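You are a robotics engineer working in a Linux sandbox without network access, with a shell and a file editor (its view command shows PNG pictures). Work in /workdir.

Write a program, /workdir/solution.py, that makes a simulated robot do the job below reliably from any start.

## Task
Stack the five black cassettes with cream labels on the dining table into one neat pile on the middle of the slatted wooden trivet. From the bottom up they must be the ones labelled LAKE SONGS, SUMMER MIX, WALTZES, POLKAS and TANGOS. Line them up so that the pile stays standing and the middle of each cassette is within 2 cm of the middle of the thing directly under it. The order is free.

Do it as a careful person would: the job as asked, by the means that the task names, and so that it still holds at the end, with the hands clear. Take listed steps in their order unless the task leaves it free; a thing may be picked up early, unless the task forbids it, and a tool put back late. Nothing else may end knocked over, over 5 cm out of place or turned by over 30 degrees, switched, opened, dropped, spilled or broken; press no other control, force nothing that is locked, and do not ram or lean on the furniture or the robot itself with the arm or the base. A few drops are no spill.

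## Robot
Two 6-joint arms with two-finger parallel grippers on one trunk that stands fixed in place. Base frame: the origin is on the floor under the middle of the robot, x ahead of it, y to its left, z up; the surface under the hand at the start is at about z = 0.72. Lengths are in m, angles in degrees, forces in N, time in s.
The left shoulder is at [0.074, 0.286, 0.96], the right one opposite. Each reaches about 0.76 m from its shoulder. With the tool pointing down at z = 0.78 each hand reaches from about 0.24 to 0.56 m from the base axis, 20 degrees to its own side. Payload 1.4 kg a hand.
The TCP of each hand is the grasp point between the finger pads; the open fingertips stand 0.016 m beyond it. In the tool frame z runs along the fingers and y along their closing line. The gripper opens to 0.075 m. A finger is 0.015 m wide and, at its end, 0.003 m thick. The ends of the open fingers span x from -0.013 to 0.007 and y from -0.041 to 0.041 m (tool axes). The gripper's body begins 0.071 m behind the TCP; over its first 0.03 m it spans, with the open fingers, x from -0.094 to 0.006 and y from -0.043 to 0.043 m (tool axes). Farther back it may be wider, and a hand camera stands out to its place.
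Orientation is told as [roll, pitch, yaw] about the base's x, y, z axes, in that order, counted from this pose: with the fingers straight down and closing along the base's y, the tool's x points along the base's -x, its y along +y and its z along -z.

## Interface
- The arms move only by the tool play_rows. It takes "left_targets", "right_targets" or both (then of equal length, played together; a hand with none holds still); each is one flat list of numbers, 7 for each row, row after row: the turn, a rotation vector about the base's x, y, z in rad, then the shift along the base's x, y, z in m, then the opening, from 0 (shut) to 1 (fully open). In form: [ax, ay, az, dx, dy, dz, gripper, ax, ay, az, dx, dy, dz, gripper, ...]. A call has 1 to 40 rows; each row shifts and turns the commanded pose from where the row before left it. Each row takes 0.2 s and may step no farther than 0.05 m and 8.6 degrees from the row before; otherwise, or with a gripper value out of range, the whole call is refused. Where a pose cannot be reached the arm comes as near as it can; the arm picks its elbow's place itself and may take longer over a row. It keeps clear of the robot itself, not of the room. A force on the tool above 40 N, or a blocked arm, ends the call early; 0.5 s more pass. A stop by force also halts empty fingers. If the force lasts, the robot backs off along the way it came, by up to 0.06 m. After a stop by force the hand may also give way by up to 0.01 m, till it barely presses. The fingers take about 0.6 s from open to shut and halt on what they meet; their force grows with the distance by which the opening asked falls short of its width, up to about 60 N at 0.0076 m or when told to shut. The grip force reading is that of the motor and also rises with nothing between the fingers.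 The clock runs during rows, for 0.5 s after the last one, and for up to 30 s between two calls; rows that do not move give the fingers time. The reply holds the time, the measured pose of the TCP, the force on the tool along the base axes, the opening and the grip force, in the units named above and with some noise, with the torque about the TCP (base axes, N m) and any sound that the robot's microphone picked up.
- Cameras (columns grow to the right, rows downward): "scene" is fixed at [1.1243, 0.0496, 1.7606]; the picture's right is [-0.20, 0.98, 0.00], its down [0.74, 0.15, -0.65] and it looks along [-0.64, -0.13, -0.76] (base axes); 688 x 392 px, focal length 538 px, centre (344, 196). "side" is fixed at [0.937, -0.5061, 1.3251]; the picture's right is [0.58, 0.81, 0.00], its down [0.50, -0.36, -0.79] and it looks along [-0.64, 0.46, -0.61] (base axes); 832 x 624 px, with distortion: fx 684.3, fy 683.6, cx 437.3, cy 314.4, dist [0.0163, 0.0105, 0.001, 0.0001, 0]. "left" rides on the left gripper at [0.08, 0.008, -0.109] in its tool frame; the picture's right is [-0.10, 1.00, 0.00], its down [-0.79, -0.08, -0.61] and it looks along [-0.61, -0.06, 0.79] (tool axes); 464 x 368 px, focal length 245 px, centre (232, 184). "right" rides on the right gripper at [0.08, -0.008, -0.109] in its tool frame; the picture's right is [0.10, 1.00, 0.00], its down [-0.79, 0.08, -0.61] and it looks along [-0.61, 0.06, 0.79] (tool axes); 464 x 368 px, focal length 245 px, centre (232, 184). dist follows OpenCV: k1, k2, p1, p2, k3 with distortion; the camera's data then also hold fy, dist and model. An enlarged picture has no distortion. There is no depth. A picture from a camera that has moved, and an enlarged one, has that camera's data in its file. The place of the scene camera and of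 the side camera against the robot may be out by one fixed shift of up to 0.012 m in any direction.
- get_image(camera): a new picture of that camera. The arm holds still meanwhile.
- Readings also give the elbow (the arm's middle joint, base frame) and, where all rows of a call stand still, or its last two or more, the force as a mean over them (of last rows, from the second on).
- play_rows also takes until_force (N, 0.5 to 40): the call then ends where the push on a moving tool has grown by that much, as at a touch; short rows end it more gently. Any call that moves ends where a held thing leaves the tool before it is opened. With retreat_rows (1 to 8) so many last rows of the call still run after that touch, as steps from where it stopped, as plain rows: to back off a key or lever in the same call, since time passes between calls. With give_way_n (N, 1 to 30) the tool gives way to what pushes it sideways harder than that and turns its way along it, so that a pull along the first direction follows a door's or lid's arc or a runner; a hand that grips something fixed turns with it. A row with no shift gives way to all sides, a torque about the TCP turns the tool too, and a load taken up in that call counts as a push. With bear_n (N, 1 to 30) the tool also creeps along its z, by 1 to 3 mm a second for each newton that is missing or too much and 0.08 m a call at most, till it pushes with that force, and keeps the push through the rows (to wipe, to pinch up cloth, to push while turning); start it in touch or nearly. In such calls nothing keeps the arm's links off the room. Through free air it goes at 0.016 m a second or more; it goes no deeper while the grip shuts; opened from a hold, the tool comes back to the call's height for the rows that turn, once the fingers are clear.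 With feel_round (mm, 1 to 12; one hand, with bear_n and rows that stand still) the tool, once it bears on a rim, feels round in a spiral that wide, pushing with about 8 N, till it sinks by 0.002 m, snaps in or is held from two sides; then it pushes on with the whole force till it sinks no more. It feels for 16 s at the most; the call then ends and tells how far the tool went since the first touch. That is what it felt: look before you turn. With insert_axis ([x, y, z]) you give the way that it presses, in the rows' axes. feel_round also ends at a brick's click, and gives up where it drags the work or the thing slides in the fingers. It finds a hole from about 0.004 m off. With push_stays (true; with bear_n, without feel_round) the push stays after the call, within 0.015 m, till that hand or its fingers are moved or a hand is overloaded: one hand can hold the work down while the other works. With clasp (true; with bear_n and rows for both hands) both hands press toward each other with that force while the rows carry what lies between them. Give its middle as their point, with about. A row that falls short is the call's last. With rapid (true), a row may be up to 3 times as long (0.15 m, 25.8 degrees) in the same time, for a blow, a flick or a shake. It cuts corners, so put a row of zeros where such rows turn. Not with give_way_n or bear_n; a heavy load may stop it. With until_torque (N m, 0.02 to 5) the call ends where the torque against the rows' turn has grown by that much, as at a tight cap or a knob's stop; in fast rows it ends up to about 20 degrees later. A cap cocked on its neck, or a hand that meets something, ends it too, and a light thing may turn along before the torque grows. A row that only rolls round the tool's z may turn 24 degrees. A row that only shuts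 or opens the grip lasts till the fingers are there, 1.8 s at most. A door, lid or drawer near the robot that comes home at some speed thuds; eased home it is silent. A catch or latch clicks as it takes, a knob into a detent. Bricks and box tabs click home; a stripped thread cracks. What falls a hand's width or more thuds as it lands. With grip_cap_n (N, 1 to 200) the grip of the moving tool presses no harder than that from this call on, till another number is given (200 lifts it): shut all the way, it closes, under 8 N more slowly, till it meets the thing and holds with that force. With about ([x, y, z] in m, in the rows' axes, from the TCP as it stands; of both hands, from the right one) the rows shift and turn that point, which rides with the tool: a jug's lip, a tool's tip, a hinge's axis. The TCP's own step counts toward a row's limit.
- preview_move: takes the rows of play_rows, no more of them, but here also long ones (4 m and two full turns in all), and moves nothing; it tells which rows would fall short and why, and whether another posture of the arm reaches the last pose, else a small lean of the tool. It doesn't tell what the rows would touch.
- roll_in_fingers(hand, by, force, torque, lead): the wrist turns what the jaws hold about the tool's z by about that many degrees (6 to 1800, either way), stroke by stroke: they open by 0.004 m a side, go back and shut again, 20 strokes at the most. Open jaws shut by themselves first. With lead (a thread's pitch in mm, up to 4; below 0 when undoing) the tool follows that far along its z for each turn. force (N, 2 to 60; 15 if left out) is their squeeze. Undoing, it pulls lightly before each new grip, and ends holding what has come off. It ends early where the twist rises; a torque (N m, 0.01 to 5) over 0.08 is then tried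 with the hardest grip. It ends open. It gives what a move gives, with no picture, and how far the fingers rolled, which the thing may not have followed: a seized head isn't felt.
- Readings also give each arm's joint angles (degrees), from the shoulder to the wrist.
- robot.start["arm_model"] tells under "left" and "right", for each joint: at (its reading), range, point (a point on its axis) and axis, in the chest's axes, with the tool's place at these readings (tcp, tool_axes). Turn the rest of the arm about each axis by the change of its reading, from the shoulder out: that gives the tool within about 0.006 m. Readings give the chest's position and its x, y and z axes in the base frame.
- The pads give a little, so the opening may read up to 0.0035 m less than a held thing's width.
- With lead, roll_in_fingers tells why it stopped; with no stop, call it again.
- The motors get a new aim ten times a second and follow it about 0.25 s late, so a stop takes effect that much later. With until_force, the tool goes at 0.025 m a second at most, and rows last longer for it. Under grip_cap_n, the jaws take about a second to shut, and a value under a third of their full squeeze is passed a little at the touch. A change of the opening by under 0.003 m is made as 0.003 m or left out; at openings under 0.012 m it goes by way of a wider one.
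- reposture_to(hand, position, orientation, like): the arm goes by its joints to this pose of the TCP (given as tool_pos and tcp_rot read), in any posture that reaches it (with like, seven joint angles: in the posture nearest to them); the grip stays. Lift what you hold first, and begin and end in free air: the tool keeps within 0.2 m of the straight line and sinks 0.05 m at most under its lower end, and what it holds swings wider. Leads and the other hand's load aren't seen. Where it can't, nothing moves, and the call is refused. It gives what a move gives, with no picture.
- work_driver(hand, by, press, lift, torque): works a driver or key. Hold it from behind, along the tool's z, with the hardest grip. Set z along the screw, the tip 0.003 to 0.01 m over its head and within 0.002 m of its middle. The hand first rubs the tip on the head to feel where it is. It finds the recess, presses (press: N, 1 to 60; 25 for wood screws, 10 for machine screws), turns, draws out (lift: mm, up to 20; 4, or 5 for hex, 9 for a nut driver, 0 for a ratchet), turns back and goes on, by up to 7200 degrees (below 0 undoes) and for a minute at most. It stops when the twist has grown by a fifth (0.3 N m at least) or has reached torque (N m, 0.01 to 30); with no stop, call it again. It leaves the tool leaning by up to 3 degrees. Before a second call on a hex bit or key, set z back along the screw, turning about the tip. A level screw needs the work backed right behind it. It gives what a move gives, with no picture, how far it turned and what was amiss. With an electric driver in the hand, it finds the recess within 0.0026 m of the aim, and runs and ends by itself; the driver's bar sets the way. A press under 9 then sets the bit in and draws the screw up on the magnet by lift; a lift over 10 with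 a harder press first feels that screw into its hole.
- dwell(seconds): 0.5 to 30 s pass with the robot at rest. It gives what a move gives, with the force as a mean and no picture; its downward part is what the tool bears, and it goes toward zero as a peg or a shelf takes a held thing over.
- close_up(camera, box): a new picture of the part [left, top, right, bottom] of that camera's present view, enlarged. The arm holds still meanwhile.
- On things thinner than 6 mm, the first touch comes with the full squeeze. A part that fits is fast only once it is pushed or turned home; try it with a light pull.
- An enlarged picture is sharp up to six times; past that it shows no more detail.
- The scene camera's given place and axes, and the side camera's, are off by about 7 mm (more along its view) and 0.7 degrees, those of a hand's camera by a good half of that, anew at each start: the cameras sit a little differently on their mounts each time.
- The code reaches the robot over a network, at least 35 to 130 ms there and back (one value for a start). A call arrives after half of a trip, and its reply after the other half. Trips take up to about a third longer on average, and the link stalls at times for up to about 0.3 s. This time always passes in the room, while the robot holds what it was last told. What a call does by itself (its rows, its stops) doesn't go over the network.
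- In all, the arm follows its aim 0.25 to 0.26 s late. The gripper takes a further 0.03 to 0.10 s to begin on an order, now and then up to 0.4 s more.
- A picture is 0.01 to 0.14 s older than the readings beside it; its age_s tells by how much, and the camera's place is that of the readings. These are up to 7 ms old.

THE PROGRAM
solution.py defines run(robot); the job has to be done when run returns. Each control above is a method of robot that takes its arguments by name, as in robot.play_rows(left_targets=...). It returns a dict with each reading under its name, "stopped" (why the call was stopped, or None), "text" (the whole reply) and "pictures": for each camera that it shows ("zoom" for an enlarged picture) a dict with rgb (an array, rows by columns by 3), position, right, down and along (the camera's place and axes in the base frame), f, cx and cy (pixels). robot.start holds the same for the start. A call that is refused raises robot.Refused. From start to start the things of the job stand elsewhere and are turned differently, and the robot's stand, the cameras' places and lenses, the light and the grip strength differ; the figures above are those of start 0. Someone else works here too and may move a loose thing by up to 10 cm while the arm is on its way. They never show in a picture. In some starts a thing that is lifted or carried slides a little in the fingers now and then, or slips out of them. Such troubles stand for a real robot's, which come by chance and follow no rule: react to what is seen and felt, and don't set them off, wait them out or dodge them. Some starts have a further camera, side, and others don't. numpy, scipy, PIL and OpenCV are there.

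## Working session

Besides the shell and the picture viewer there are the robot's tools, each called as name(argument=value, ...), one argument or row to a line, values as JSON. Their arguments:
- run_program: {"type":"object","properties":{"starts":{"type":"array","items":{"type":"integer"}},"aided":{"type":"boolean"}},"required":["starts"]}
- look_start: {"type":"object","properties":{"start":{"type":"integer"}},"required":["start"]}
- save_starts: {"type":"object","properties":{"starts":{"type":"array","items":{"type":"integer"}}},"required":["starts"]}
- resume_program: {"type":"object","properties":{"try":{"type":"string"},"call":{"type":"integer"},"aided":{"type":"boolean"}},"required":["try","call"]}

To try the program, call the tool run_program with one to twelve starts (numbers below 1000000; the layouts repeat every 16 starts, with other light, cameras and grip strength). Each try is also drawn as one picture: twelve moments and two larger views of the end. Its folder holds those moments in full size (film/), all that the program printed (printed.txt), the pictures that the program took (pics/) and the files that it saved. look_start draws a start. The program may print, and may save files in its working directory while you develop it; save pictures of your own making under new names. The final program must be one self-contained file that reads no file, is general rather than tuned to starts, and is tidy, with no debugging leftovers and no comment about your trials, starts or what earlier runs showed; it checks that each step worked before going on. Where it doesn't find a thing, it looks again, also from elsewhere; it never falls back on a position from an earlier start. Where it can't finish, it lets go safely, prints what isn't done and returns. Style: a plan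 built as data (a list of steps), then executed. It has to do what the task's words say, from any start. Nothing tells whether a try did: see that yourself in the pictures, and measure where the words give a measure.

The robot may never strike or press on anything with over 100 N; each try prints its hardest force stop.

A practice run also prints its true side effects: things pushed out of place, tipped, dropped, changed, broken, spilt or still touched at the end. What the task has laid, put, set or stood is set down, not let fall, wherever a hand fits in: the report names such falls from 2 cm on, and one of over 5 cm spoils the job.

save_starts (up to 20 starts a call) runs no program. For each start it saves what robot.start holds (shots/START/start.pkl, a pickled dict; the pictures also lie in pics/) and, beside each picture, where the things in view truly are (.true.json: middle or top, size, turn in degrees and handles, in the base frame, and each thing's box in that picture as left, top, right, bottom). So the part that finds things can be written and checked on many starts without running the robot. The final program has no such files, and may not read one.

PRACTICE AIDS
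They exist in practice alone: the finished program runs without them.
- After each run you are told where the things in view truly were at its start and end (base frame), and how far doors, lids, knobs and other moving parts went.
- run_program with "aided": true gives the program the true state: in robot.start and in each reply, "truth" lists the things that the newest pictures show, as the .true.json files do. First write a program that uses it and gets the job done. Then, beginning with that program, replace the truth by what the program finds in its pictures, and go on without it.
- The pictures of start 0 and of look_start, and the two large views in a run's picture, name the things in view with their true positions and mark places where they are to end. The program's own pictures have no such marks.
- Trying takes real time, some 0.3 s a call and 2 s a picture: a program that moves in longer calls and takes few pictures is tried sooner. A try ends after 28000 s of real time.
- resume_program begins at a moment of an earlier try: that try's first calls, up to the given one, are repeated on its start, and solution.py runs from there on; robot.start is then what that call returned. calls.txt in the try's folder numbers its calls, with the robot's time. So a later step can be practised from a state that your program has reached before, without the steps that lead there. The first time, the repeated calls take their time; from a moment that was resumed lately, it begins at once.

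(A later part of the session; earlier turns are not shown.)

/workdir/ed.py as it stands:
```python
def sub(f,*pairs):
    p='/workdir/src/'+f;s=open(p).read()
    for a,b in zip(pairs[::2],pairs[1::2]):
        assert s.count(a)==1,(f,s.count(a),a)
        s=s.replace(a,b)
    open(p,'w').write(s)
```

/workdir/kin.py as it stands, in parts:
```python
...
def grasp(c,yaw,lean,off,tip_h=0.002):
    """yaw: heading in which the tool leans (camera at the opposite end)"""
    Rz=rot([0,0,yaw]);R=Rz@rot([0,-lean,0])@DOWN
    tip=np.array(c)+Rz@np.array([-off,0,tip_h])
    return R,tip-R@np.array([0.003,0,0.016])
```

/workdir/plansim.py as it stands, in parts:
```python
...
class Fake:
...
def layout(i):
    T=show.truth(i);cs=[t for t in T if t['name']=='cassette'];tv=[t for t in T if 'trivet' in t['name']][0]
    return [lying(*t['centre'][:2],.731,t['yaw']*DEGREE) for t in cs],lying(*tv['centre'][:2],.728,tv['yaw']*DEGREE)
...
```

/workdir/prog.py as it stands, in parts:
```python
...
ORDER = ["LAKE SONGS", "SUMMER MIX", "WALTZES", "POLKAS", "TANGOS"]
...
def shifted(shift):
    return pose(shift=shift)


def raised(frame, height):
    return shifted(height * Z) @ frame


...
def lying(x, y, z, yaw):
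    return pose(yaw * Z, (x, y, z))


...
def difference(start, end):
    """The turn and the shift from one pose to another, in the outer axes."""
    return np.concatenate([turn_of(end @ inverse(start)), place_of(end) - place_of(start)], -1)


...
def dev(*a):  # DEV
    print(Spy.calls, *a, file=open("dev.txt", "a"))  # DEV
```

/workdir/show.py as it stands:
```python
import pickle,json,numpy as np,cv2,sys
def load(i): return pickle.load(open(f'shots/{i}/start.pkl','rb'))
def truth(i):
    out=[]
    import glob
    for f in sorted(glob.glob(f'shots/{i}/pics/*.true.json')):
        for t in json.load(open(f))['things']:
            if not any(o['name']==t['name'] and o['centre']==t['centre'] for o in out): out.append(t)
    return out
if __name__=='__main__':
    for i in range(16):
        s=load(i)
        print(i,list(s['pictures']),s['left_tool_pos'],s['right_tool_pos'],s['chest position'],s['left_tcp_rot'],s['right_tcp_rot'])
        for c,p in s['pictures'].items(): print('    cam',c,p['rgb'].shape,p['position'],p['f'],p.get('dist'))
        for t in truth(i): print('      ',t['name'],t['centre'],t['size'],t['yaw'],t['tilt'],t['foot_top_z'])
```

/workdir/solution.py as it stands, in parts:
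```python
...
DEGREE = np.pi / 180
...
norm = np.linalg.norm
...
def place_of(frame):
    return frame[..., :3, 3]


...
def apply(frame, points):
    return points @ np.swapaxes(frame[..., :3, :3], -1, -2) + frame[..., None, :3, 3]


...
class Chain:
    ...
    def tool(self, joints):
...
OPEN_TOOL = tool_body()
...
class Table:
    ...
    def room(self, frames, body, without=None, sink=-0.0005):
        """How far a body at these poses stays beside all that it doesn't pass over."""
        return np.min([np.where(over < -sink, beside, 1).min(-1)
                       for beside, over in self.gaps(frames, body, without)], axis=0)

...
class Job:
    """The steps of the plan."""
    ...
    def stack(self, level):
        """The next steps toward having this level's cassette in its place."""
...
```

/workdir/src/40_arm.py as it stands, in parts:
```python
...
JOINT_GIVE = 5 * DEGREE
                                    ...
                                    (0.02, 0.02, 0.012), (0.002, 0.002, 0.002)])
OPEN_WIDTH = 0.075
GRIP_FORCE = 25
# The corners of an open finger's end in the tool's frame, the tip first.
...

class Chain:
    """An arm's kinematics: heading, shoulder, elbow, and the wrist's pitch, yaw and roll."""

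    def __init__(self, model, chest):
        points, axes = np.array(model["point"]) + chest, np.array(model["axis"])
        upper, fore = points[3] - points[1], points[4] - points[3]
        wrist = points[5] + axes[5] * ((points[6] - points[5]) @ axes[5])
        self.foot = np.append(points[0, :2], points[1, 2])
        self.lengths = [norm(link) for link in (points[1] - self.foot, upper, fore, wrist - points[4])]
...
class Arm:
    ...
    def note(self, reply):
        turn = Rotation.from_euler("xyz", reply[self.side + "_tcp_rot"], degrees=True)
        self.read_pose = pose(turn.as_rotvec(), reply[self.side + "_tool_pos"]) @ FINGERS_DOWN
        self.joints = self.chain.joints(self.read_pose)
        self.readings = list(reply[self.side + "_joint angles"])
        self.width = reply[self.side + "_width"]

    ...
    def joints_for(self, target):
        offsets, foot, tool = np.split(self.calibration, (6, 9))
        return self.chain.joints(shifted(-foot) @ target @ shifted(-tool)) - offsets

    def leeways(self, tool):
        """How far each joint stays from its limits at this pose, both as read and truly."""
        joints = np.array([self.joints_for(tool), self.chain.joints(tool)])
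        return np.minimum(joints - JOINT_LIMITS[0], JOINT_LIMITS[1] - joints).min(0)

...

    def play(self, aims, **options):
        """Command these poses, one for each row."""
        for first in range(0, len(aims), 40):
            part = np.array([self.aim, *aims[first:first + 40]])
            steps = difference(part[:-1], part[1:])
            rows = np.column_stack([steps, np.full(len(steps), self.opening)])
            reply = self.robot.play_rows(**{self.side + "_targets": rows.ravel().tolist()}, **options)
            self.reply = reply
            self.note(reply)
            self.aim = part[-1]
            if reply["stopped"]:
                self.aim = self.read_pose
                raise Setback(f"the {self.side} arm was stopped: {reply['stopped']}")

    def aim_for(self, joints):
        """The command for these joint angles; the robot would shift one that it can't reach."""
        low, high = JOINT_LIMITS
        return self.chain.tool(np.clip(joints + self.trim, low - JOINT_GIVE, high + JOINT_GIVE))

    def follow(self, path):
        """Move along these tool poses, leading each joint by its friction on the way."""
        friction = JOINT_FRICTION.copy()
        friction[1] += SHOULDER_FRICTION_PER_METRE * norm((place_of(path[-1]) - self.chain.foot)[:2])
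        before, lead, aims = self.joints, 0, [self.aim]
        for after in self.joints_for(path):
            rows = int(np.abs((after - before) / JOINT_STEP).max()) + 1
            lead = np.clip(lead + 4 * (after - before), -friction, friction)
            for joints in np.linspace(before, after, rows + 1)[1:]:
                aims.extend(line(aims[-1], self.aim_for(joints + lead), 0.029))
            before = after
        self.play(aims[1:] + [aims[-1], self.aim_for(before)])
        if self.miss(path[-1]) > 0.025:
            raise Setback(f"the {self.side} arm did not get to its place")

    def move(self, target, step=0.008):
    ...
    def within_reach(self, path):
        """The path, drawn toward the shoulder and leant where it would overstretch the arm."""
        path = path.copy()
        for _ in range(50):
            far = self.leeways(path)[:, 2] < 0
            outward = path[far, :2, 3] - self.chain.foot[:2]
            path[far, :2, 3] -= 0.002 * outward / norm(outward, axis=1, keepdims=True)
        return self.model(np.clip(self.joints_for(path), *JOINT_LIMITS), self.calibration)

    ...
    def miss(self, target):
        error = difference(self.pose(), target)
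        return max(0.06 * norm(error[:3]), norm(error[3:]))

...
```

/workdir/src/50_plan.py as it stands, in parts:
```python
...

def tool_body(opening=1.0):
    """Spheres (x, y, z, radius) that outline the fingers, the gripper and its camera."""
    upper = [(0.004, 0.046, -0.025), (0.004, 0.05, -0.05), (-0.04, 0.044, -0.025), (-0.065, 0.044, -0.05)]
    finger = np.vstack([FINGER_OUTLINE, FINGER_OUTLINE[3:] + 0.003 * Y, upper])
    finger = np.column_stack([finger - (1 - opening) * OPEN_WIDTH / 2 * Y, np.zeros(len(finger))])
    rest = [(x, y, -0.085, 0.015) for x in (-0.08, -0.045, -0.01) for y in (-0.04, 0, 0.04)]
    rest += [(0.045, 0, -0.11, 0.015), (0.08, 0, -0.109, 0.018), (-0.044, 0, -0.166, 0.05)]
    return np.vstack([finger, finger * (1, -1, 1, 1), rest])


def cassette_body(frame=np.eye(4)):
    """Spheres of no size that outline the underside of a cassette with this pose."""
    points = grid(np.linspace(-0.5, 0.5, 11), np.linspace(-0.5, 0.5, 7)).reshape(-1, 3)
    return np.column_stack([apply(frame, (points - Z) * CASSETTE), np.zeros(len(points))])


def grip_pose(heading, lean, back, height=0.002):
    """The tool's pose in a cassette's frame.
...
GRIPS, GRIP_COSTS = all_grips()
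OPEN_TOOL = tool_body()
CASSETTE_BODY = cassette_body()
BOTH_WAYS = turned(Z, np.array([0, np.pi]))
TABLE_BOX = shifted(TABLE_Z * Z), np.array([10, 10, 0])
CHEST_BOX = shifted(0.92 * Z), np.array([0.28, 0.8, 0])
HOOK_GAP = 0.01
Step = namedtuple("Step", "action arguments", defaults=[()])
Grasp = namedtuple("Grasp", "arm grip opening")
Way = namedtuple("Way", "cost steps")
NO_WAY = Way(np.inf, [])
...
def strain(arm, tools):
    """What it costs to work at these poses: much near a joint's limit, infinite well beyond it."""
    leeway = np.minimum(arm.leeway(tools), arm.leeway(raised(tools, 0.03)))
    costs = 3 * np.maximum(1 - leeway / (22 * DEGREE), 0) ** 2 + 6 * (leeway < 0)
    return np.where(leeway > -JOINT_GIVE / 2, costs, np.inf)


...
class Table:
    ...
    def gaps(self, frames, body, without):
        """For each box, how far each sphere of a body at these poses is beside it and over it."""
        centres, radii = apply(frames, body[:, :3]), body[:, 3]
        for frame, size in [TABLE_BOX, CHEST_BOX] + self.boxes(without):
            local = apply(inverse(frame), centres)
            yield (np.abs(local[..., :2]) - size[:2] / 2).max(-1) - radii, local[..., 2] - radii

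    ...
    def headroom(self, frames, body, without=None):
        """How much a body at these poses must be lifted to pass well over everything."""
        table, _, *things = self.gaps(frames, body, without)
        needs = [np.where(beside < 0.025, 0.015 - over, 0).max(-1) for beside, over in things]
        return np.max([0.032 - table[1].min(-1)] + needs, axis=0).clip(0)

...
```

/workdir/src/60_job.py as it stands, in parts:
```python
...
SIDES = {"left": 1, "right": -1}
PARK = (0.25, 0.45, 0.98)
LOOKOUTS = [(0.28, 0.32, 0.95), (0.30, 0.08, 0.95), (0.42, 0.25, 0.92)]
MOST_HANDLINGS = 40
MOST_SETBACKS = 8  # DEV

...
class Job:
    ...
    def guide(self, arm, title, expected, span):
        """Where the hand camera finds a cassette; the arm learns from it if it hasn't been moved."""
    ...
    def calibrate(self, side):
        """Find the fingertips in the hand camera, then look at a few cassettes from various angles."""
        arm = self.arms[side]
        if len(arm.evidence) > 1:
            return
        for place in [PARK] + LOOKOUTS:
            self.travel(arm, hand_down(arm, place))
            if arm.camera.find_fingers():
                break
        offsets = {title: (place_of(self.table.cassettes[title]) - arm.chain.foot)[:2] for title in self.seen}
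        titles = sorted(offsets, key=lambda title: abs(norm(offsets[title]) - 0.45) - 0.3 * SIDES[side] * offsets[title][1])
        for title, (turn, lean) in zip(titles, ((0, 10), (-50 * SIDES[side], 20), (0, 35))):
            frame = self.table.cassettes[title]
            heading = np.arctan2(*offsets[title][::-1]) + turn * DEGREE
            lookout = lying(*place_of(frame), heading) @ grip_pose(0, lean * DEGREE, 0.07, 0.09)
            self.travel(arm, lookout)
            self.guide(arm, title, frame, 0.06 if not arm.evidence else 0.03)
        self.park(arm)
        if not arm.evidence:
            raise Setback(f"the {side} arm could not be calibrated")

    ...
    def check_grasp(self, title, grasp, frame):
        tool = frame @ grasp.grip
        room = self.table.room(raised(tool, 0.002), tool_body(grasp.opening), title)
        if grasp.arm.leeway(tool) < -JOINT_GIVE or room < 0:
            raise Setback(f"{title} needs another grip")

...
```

```bash
cd /workdir && cmp solution.py keep_016.py && cat > t16.py <<'E'
from plansim import *
job=Job(Fake(show.load(2)));arm=job.arms['left'];ch=arm.chain
D=pickle.load(open('nearD.pkl','rb'));J=D[:,:6];bad=D[:,6]>0;short=D[:,7]
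T=ch.tool(J);P=place_of(T)
print('heading split')
for lo in range(-80,-45,3):
    m=(J[:,0]/DEGREE>=lo)&(J[:,0]/DEGREE<lo+3)&(job.table.room(T,OPEN_TOOL)>.05)
    print(lo,m.sum(),bad[m].sum(), np.sort(J[m&bad,1]/DEGREE)[:3], np.sort(J[m&~bad,1]/DEGREE)[-3:])
def beam(T,hx,top,bot):
    c=apply(T,OPEN_TOOL[:,:3]);r=OPEN_TOOL[:,3]
    d=np.stack([np.abs(c[...,0])-hx,np.abs(c[...,1])-.48,np.abs(c[...,2]-(top+bot)/2)-(top-bot)/2],-1)
    return (norm(np.maximum(d,0),axis=-1)+np.minimum(d.max(-1),0)-r).min(-1)
m=(J[:,0]>-55*DEGREE)
res=[]
for hx in (.12,.13,.14,.15,.16,.17):
  for top in (.86,.88,.9,.92):
    for bot in (.78,.8,.82,.84):
        g=beam(T[m],hx,top,bot);b=bad[m]
        e=min(((g<t)!=b).sum() for t in np.arange(-.02,.06,.002));t=min(np.arange(-.02,.06,.002),key=lambda t:((g<t)!=b).sum())
        res.append((e,hx,top,bot,round(t,3)))
print(bad[m].sum(),sorted(res)[:8])
_,hx,top,bot,t=sorted(res)[0]
g=beam(T,hx,top,bot)
for i in np.argsort(-g):
    if m[i] and bad[i] and g[i]>t: print(P[i]*1e3,J[i]/DEGREE,round(g[i],3),short[i])
E
python3 t16.py
```

```text
heading split
-80 0 0 [] []
-77 0 0 [] []
-74 0 0 [] []
-71 6 0 [] [13.2 14.8 16.4]
-68 6 0 [] [19.8 52.  57.9]
-65 14 0 [] [35.4 40.1 43.5]
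-62 19 0 [] [51.7 52.8 58.8]
-59 21 0 [] [28.2 29.6 31. ]
-56 39 0 [] [39.7 41.9 46.7]
-53 127 0 [] [29.7 31.1 31.1]
-50 93 0 [] [24.8 31.  32.7]
-47 103 0 [] [25.2 27.7 30.2]
134 [(np.int64(93), 0.17, 0.86, 0.82, np.float64(-0.004)), (np.int64(94), 0.17, 0.86, 0.8, np.float64(-0.004)), (np.int64(95), 0.17, 0.86, 0.78, np.float64(-0.004)), (np.int64(95), 0.17, 0.86, 0.84, np.float64(-0.004)), (np.int64(104), 0.16, 0.86, 0.78, np.float64(-0.0)), (np.int64(104), 0.16, 0.86, 0.8, np.float64(-0.0)), (np.int64(104), 0.16, 0.86, 0.82, np.float64(-0.0)), (np.int64(104), 0.16, 0.86, 0.84, np.float64(-0.0))]
[221.3 323.6 900. ] [  9.  -31.4 145.   48.7  -3.6  11.1] 0.055 0.016
[189.3 333.9 916.4] [ 17.3 -39.5 144.4  58.4  -6.6  17.5] 0.044 0.018
[191.2 308.3 913.7] [  3.6 -34.2 142.7  59.2   0.5  -1.8] 0.04 0.034
[185.6 377.7 915.6] [ 33.9 -40.  145.3  53.9  -4.4   9.3] 0.038 0.029
[206.1 428.5 910.7] [ 33.3 -36.3 147.6  39.9  14.6 -20.2] 0.036 0.012
[201.4 449.3 907.8] [ 43.7 -32.8 146.5  36.9   5.6  -7.9] 0.032 0.007
[201.  389.5 900. ] [ 31.5 -34.2 146.8  46.3   2.7  -7. ] 0.024 0.024
[168.6 367.9 900. ] [ 52.5 -58.1 155.5  56.8 -25.4  41.6] 0.024 0.011
[179.2 407.3 900. ] [ 42.  -19.3 138.2  54.5  -0.    0.3] 0.023 0.008
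[145.9 363.4 900. ] [ 30.  -37.  146.8  63.6  -5.4  39.4] 0.023 0.01
[145.6 172.8 900. ] [-54.7 -26.2 142.   53.7   3.8 -19.9] 0.023 0.006
[148.7 283.7 900. ] [-13.7 -45.  149.3  65.8  -6.   30.7] 0.023 0.015
[157.1 285.1 900. ] [-10.4 -39.6 147.4  76.8 -13.1 109.5] 0.023 0.039
[165.3 293.5 900. ] [ -4.3 -38.6 147.   72.6 -14.4  94.3] 0.023 0.026
[147.1 391.  900. ] [ 52.6 -22.2 140.7  61.    0.2 -19.2] 0.023 0.006
[173.3 316.4 900. ] [   2.7  -34.7  145.7   72.3   18.3 -100.2] 0.023 0.018
[164.8 295.3 900. ] [ -1.  -44.7 149.2  63.6 -11.2  42.7] 0.023 0.015
[145.7 307.6 900. ] [  7.4 -50.1 150.4  69.  -12.4  48.6] 0.023 0.039
[157.2 201.9 900. ] [ -25.8  -34.5  147.    67.3   -1.1 -102.2] 0.023 0.016
[189.4 321.8 900. ] [-13.1 -36.8 148.2  68.2   2.5  99.8] 0.023 0.023
[164.1 250.1 900. ] [-21.  -20.5 140.3  63.   -0.5 -10.2] 0.023 0.026
[182.4 313.4 900. ] [ 29.7 -29.1 145.1  65.5  -3.2 -64.5] 0.023 0.009
[166.6 281.7 900. ] [ 21.7 -40.6 149.9  71.2  -4.5 -83.2] 0.023 0.036
[154.9 262.1 900. ] [-28.9 -21.9 141.6  65.    1.1  12.4] 0.023 0.024
[155.6 213.1 900. ] [ -15.   -39.9  150.    68.8   -5.7 -101.3] 0.023 0.033
[199.5 240.6 900. ] [  -0.1  -36.9  149.3   64.8   -6.6 -113. ] 0.023 0.027
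[160.7 307.8 900. ] [  1.9 -19.  140.5  65.6   0.5   3.9] 0.023 0.036
[152.8 419.3 900. ] [  75.5  -37.6  149.7   65.    -6.9 -113.9] 0.023 0.028
[157.2 372.5 900. ] [ -0.  -23.5 145.8  66.   12.7  56.7] 0.023 0.009
[262.  385.3 810.2] [ 38.7   4.6 144.1  32.   -5.7 -81.9] 0.015 0.004
[202.3 380.4 877.7] [ 29.1 -15.5 141.   48.9  -0.4   2.7] 0.011 0.011
[253.6 138.8 800. ] [-46.8  10.7 137.4  32.   -4.6  91.5] 0.009 0.01
[188.  335.1 863.7] [ 14.1 -19.3 147.2  48.9  -0.3   5. ] 0.007 0.035
[260.9 224.5 813. ] [-40.2  -1.9 151.6  28.6  10.1 101.5] 0.007 0.026
[224.  220.  808.4] [-43.9   9.2 141.6  36.5   8.8  44.9] 0.003 0.005
[215.1  72.4 800. ] [-54.9  19.1 125.9  29.6   0.8  -8.6] 0.003 0.005
[308.  284.4 806.1] [-15.9  -3.9 158.5  -3.8  26.5 -32.5] 0.003 0.005
[217.  270.8 808.2] [-29.4   7.4 144.4  37.2   8.6  37.7] 0.002 0.004
[222.2 163.4 800. ] [ -34.3    2.3  146.8   32.7    7.2 -104. ] 0.002 0.006
[227.9 288.2 800. ] [  -0.7   -6.6  154.9   36.5   10.1 -116. ] 0.002 0.014
[217.4 395.7 815. ] [ 16.2  -7.9 153.3  34.5   1.4  96.7] 0.001 0.004
[241.  380.4 800. ] [  9.1 -12.3 164.3   7.   29.1 -51.6] 0.001 0.004
[202.8 161.3 800. ] [-44.5  19.3 130.1  40.5   0.2   0.9] 0.0 0.005
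[219.4 169.2 807.9] [-49.8  12.6 135.3  36.9   4.1  35.3] -0.001 0.008
[251.8 433.5 810.4] [ 50.8   4.2 144.9  30.2  -7.2 -96.6] -0.001 0.014
[218.3 132.4 800. ] [-52.4  15.8 132.   33.5   0.7  28.7] -0.002 0.014
[231.4 140.1 808.3] [-52.4  10.4 136.1  33.5  -0.1  60.5] -0.002 0.019
[218.9 191.4 800. ] [-37.7  -0.6 149.7  24.1  -6.7  44.2] -0.002 0.012
[214.6 147.4 807.5] [-53.9  15.6 131.6  38.2   4.1  31.9] -0.003 0.016
[200.2 240.6 800. ] [ -4.3   1.7 151.3  31.8  -5.5 -48.8] -0.003 0.008
[228.8 386.5 800. ] [ 20.9 -11.2 160.1  13.7  17.4 -43.7] -0.003 0.005
[227.5 314.3 800. ] [ 10.6 -10.4 158.2  25.9 -19.8  71.8] -0.004 0.007
```

```bash
cd /workdir && cat > t17.py <<'E'
from plansim import *
job=Job(Fake(show.load(2)));arm=job.arms['left'];ch=arm.chain
D=pickle.load(open('nearD.pkl','rb'));J=D[:,:6];bad=D[:,6]>0;short=D[:,7]
T=ch.tool(J);P=place_of(T)
c=apply(T,OPEN_TOOL[:,:3]);r=OPEN_TOOL[:,3]
gx=(c[...,0]-r).min(-1)
m=J[:,0]>-55*DEGREE
print('cols: min x of the tool body; rows: tool z')
xs=np.arange(.09,.23,.01);print('      ',*['%7.2f'%x for x in xs])
for z0,z1 in ((.7,.745),(.745,.765),(.765,.785),(.785,.805),(.805,.83),(.83,.86),(.86,.89),(.89,.93),(.93,1.1)):
    print('%.3f'%z0,*['%3d/%3d'%(bad[k].sum(),k.sum()) for x in xs for k in [m&(P[:,2]>=z0)&(P[:,2]<z1)&(gx>=x)&(gx<x+.01)]])
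print('heading; rows: shoulder')
hs=np.arange(-78,-50,2);print('   ',*['%7d'%x for x in hs])
for s in range(0,70,10):
    print('%3d'%s,*['%3d/%3d'%(bad[k].sum(),k.sum()) for h in hs for k in [(gx>.18)&(J[:,1]/DEGREE>=s)&(J[:,1]/DEGREE<s+10)&(J[:,0]/DEGREE>=h)&(J[:,0]/DEGREE<h+2)]])
for i in np.nonzero(bad&(gx>.17))[0]:print(P[i]*1e3,J[i]/DEGREE,round(gx[i],3),short[i])
E
python3 t17.py
```

```text
cols: min x of the tool body; rows: tool z
          0.09    0.10    0.11    0.12    0.13    0.14    0.15    0.16    0.17    0.18    0.19    0.20    0.21    0.22    0.23
0.700   0/  0   0/  0   0/  0   0/  0   0/  0   0/  0   0/  0   0/  0   0/  0   0/  0   0/  0   0/  0   0/  0   0/  0   0/  0
0.745   0/  0   0/  0   0/  0   0/  0   0/  0   0/  0   0/  0   0/  0   0/  0   0/  0   0/  0   0/  0   0/  0   0/  0   0/  0
0.765   0/  0   0/  0   0/  0   0/  0   0/  0   0/  0   0/  0   0/  0   0/  0   0/  0   0/  0   0/  0   0/  0   0/  0   0/  0
0.785   0/  2   0/  0   0/  2   1/  7   4/ 10   6/ 16   4/ 10   9/ 19   0/ 19   0/ 19   0/ 14   0/ 20   0/  2   0/  0   0/  1
0.805   2/  4   0/  8   2/  6   1/  4   2/ 12   4/ 21   5/ 22   6/ 36   2/ 50   0/ 58   0/ 47   0/ 46   0/ 39   0/ 42   0/ 19
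0.830   2/ 17   3/ 18   6/ 23   6/ 29   3/ 48  11/ 68   2/ 68   0/ 80   0/ 89   0/100   0/108   0/106   0/ 89   0/ 87   0/ 92
0.860   0/ 11   2/ 10   1/  9   1/ 20   1/ 28   3/ 38   0/ 37   0/ 58   0/ 48   0/ 70   0/ 68   0/ 89   0/ 93   0/107   0/108
0.890   5/ 28   5/ 28   3/ 36   2/ 34   0/ 49   0/ 57   0/ 38   0/ 51   0/ 62   0/ 67   0/ 73   0/ 60   0/ 77   0/ 80   0/139
0.930   0/  0   0/  0   0/  0   0/  0   0/  0   0/  5   0/ 13   0/ 50   0/ 68   0/ 69   0/ 66   0/ 80   0/202   0/ 70   0/ 43
heading; rows: shoulder
        -78     -76     -74     -72     -70     -68     -66     -64     -62     -60     -58     -56     -54     -52
  0   0/  0   0/  0   0/  0   0/  0   0/  0   0/  0   0/  0   0/  0   0/  0   0/  0   0/  0   0/  0   0/  0   0/  2
 10   0/  0   0/  0   0/  0   0/  0   0/  0   0/  0   0/  0   0/  0   0/  0   0/  0   0/  1   0/  5   0/  9   0/ 16
 20   0/  0   0/  0   0/  0   0/  0   0/  0   0/  0   0/  0   0/  0   0/  5   0/  6   0/ 10   0/ 11   0/ 26   0/ 10
 30   0/  0   0/  0   0/  0   0/  0   0/  0   0/  0   0/  0   0/  2   0/  7   0/  3   0/  1   0/  5   0/  0   0/  0
 40   0/  0   0/  0   0/  0   0/  0   0/  0   0/  1   0/  2   0/  2   0/  3   0/  2   0/  0   0/  0   0/  0   0/  0
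 50   0/  0   0/  0   0/  0   0/  0   0/  0   0/  2   0/  0   0/  0   0/  0   0/  3   0/  0   0/  0   0/  0   0/  0
 60   0/  0   0/  0   0/  0   0/  0   0/  0   0/  0   0/  0   0/  0   0/  0   0/  0   0/  0   0/  0   0/  0   0/  0
[308.  284.4 806.1] [-15.9  -3.9 158.5  -3.8  26.5 -32.5] 0.173 0.005
[217.  270.8 808.2] [-29.4   7.4 144.4  37.2   8.6  37.7] 0.172 0.004
```

```bash
cd /workdir && cat ed.py && python3 - <<'E'
from ed import sub
# tool body moves to the arm section
s=open('src/50_plan.py').read()
a=s.index('def tool_body');b=s.index('def cassette_body')
tb=s[a:b];open('src/50_plan.py','w').write(s[:a]+s[b:])
sub('src/40_arm.py','class Chain:',tb+'''OPEN_TOOL = tool_body()


def trunk_room(tools):
    """How far the gripper at these poses stays before the zone in which the robot guards its trunk."""
    return (apply(tools, OPEN_TOOL[:, :3])[..., 0] - OPEN_TOOL[:, 3]).min(-1) - TRUNK_FRONT


class Chain:''',
'OPEN_WIDTH = 0.075\n','TRUNK_FRONT = 0.18\nOPEN_WIDTH = 0.075\n',
'''    def play(self, aims, **options):
        """Command these poses, one for each row."""
        for first in range(0, len(aims), 40):
            part = np.array([self.aim, *aims[first:first + 40]])
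            steps = difference(part[:-1], part[1:])
            rows = np.column_stack([steps, np.full(len(steps), self.opening)])
            reply = self.robot.play_rows(**{self.side + "_targets": rows.ravel().tolist()}, **options)
            self.reply = reply
            self.note(reply)
            self.aim = part[-1]
''','''    def rows(self, aims):
        """The argument that commands these poses, one for each row."""
        steps = difference(np.array([self.aim, *aims[:-1]]), np.array(aims))
        rows = np.column_stack([steps, np.full(len(steps), self.opening)])
        return {self.side + "_targets": rows.ravel().tolist()}

    def reaches(self, path):
        """Whether the robot would go to these tool poses without falling short."""
        rows = self.rows(self.aim_for(self.joints_for(path)))
        text = self.robot.preview_move(**rows)["text"]  # DEV
        if "fall short" in text: dev("   PREVIEW", text)  # DEV
        return "fall short" not in self.robot.preview_move(**rows)["text"]

    def play(self, aims, **options):
        for first in range(0, len(aims), 40):
            part = aims[first:first + 40]
            reply = self.robot.play_rows(**self.rows(part), **options)
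            self.reply = reply  # DEV
            self.note(reply)
            self.aim = part[-1]
''',
'''        if self.miss(path[-1]) > 0.025:
''','''        if self.miss(path[-1]) > 0.025:
            self.aim = self.read_pose
''',
'''        """The path, drawn toward the shoulder and leant where it would overstretch the arm."""
        path = path.copy()
        for _ in range(50):
            far = self.leeways(path)[:, 2] < 0
            outward = path[far, :2, 3] - self.chain.foot[:2]
            path[far, :2, 3] -= 0.002 * outward / norm(outward, axis=1, keepdims=True)
''','''        """The path, shifted and leant where it nears the trunk or would strain the arm."""
        path = shifted(np.outer(-trunk_room(path).clip(max=0), X)) @ path
        for _ in range(50):
            folded = np.sign(self.joints_for(path)[:, 2] - np.pi / 2)
            steps = 0.002 * folded * (self.leeways(path)[:, 2] < 0)
            outward = (place_of(path) - self.chain.foot) * (1, 1, 0)
            path = shifted(outward * (steps / norm(outward, axis=1))[:, None]) @ path
''')
sub('src/50_plan.py','OPEN_TOOL = tool_body()\n','',
'CHEST_BOX = shifted(0.92 * Z), np.array([0.28, 0.8, 0])\n','',
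'[TABLE_BOX, CHEST_BOX]','[TABLE_BOX]','table, _, *things','table, *things',
'''    """What it costs to work at these poses: much near a joint's limit, infinite well beyond it."""
    leeway = np.minimum(arm.leeway(tools), arm.leeway(raised(tools, 0.03)))
    costs = 3 * np.maximum(1 - leeway / (22 * DEGREE), 0) ** 2 + 6 * (leeway < 0)
    return np.where(leeway > -JOINT_GIVE / 2, costs, np.inf)
''','''    """What it costs to work at these poses: much near the arm's limits, infinite well beyond them."""
    leeway = np.minimum(arm.leeway(tools), arm.leeway(raised(tools, 0.03)))
    intrusion = np.maximum(0.005 - trunk_room(tools), 0)
    costs = 3 * np.maximum(1 - leeway / (22 * DEGREE), 0) ** 2 + 6 * (leeway < 0) + 300 * intrusion
    return np.where((leeway > -JOINT_GIVE / 2) & (intrusion < 0.05), costs, np.inf)
''')
sub('src/60_job.py','PARK = (0.25, 0.45, 0.98)','PARK = (0.28, 0.45, 0.98)',
'''        offsets = {title: (place_of(self.table.cassettes[title]) - arm.chain.foot)[:2] for title in self.seen}
        titles = sorted(offsets, key=lambda title: abs(norm(offsets[title]) - 0.45) - 0.3 * SIDES[side] * offsets[title][1])
        for title, (turn, lean) in zip(titles, ((0, 10), (-50 * SIDES[side], 20), (0, 35))):
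            frame = self.table.cassettes[title]
            heading = np.arctan2(*offsets[title][::-1]) + turn * DEGREE
            lookout = lying(*place_of(frame), heading) @ grip_pose(0, lean * DEGREE, 0.07, 0.09)
            self.travel(arm, lookout)
            self.guide(arm, title, frame, 0.06 if not arm.evidence else 0.03)
''','''        used = []
        for turn, lean in CALIBRATION_LOOKS:
            options = []
            for title in sorted(self.seen):
                frame = self.table.cassettes[title]
                x, y, _ = place_of(frame) - arm.chain.foot
                heading = np.arctan2(y, x) + SIDES[side] * turn
                lookout = lying(*place_of(frame), heading) @ grip_pose(0, lean, 0.07, 0.09)
                cost = min(strain(arm, lookout), 20) + 5 * abs(np.hypot(x, y) - 0.45) - SIDES[side] * y
                options.append((cost + 2 * used.count(title), title, lookout))
            _, title, lookout = min(options, key=lambda option: option[0])
            used.append(title)
            self.travel(arm, lookout)
            self.guide(arm, title, self.table.cassettes[title], 0.03 if arm.evidence else 0.06)
''',
'MOST_HANDLINGS = 40\n','''# For each look, the hand's turn toward its own side and its lean.
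CALIBRATION_LOOKS = np.array([(0, 10), (-50, 20), (0, 35)]) * DEGREE
MOST_HANDLINGS = 40
''',
'''        tool = frame @ grasp.grip
        room = self.table.room(raised(tool, 0.002), tool_body(grasp.opening), title)
        if grasp.arm.leeway(tool) < -JOINT_GIVE or room < 0:
''','''        arm, tool = grasp.arm, frame @ grasp.grip
        room = self.table.room(raised(tool, 0.002), tool_body(grasp.opening), title)
        way = np.array([raised(tool, 0.03), tool])
        if arm.leeway(tool) < -JOINT_GIVE or room < 0 or not arm.reaches(way):
''')
E
./build.sh && cat > t13.py <<'E'
from plansim import *
for i in range(16):
    job=Job(Fake(show.load(i)));cs,tv=layout(i);tb=job.table
    tb.cassettes=dict(zip(ORDER,cs));tb.trivet=tv;job.seen=set(ORDER)
    out=[]
    def travel(arm,t):
        if t[2,3]<.9: out.append('%s(%.0f,%.0f) s%.1f e%.0f t%.0f'%(arm.side[0],*(t[:2,3]*1e3),strain(arm,t),arm.joints_for(t)[2]/DEGREE,trunk_room(t)*1e3))
    job.travel=travel;job.park=lambda a:0
    job.guide=lambda arm,*a:arm.evidence.append(0)
    for a in job.arms.values():a.camera.find_fingers=lambda:True;job.calibrate(a.side)
    print(i,*out,sep=' | ')
E
python3 t13.py; python3 plansim.py; cat t11.py
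```

```text
def sub(f,*pairs):
    p='/workdir/src/'+f;s=open(p).read()
    for a,b in zip(pairs[::2],pairs[1::2]):
        assert s.count(a)==1,(f,s.count(a),a)
        s=s.replace(a,b)
    open(p,'w').write(s)
from plansim import *
import plansim
rng=np.random.default_rng(int(sys.argv[1]));n=0
for k in range(60):
    i=rng.integers(16);c=rng.choice([0,1,0,1,2,3,4]);a=rng.uniform(0,6.28);d=np.array([np.cos(a),np.sin(a),0])*.1;wr=rng.choice([-5,-3,3,5])
    cs,tv=layout(i);tb=Table();tb.cassettes=dict(zip(ORDER,cs));tb.trivet=tv;f=shifted(d)@cs[c]
    if tb.room(raised(f,.002),CASSETTE_BODY,ORDER[c])<.005:continue
    n+=1;t=time.time();o=sim(i,wr,(c,d))
    if 'FAIL' in o[-1] or len(o)>10:print(i,wr,ORDER[c],place_of(f)[:2]*1e3,*o,'%.0fs'%(time.time()-t))
print(n)Traceback (most recent call last):
  File "<stdin>", line 6, in <module>
  File "/workdir/ed.py", line 2, in sub
    p='/workdir/src/'+f;s=open(p).read()
                          ~~~~^^^
FileNotFoundError: [Errno 2] No such file or directory: '/workdir/src/src/40_arm.py'
Traceback (most recent call last):
  File "<string>", line 1, in <module>
    import prog
  File "/workdir/prog.py", line 784, in <module>
    OPEN_TOOL = tool_body()
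                ^^^^^^^^^
NameError: name 'tool_body' is not defined
Traceback (most recent call last):
  File "/workdir/t13.py", line 1, in <module>
    from plansim import *
  File "/workdir/plansim.py", line 1, in <module>
    from dev import *
  File "/workdir/dev.py", line 2, in <module>
    from prog import *
  File "/workdir/prog.py", line 784, in <module>
    OPEN_TOOL = tool_body()
                ^^^^^^^^^
NameError: name 'tool_body' is not defined
Traceback (most recent call last):
  File "/workdir/plansim.py", line 1, in <module>
    from dev import *
  File "/workdir/dev.py", line 2, in <module>
    from prog import *
  File "/workdir/prog.py", line 784, in <module>
    OPEN_TOOL = tool_body()
                ^^^^^^^^^
NameError: name 'tool_body' is not defined
```

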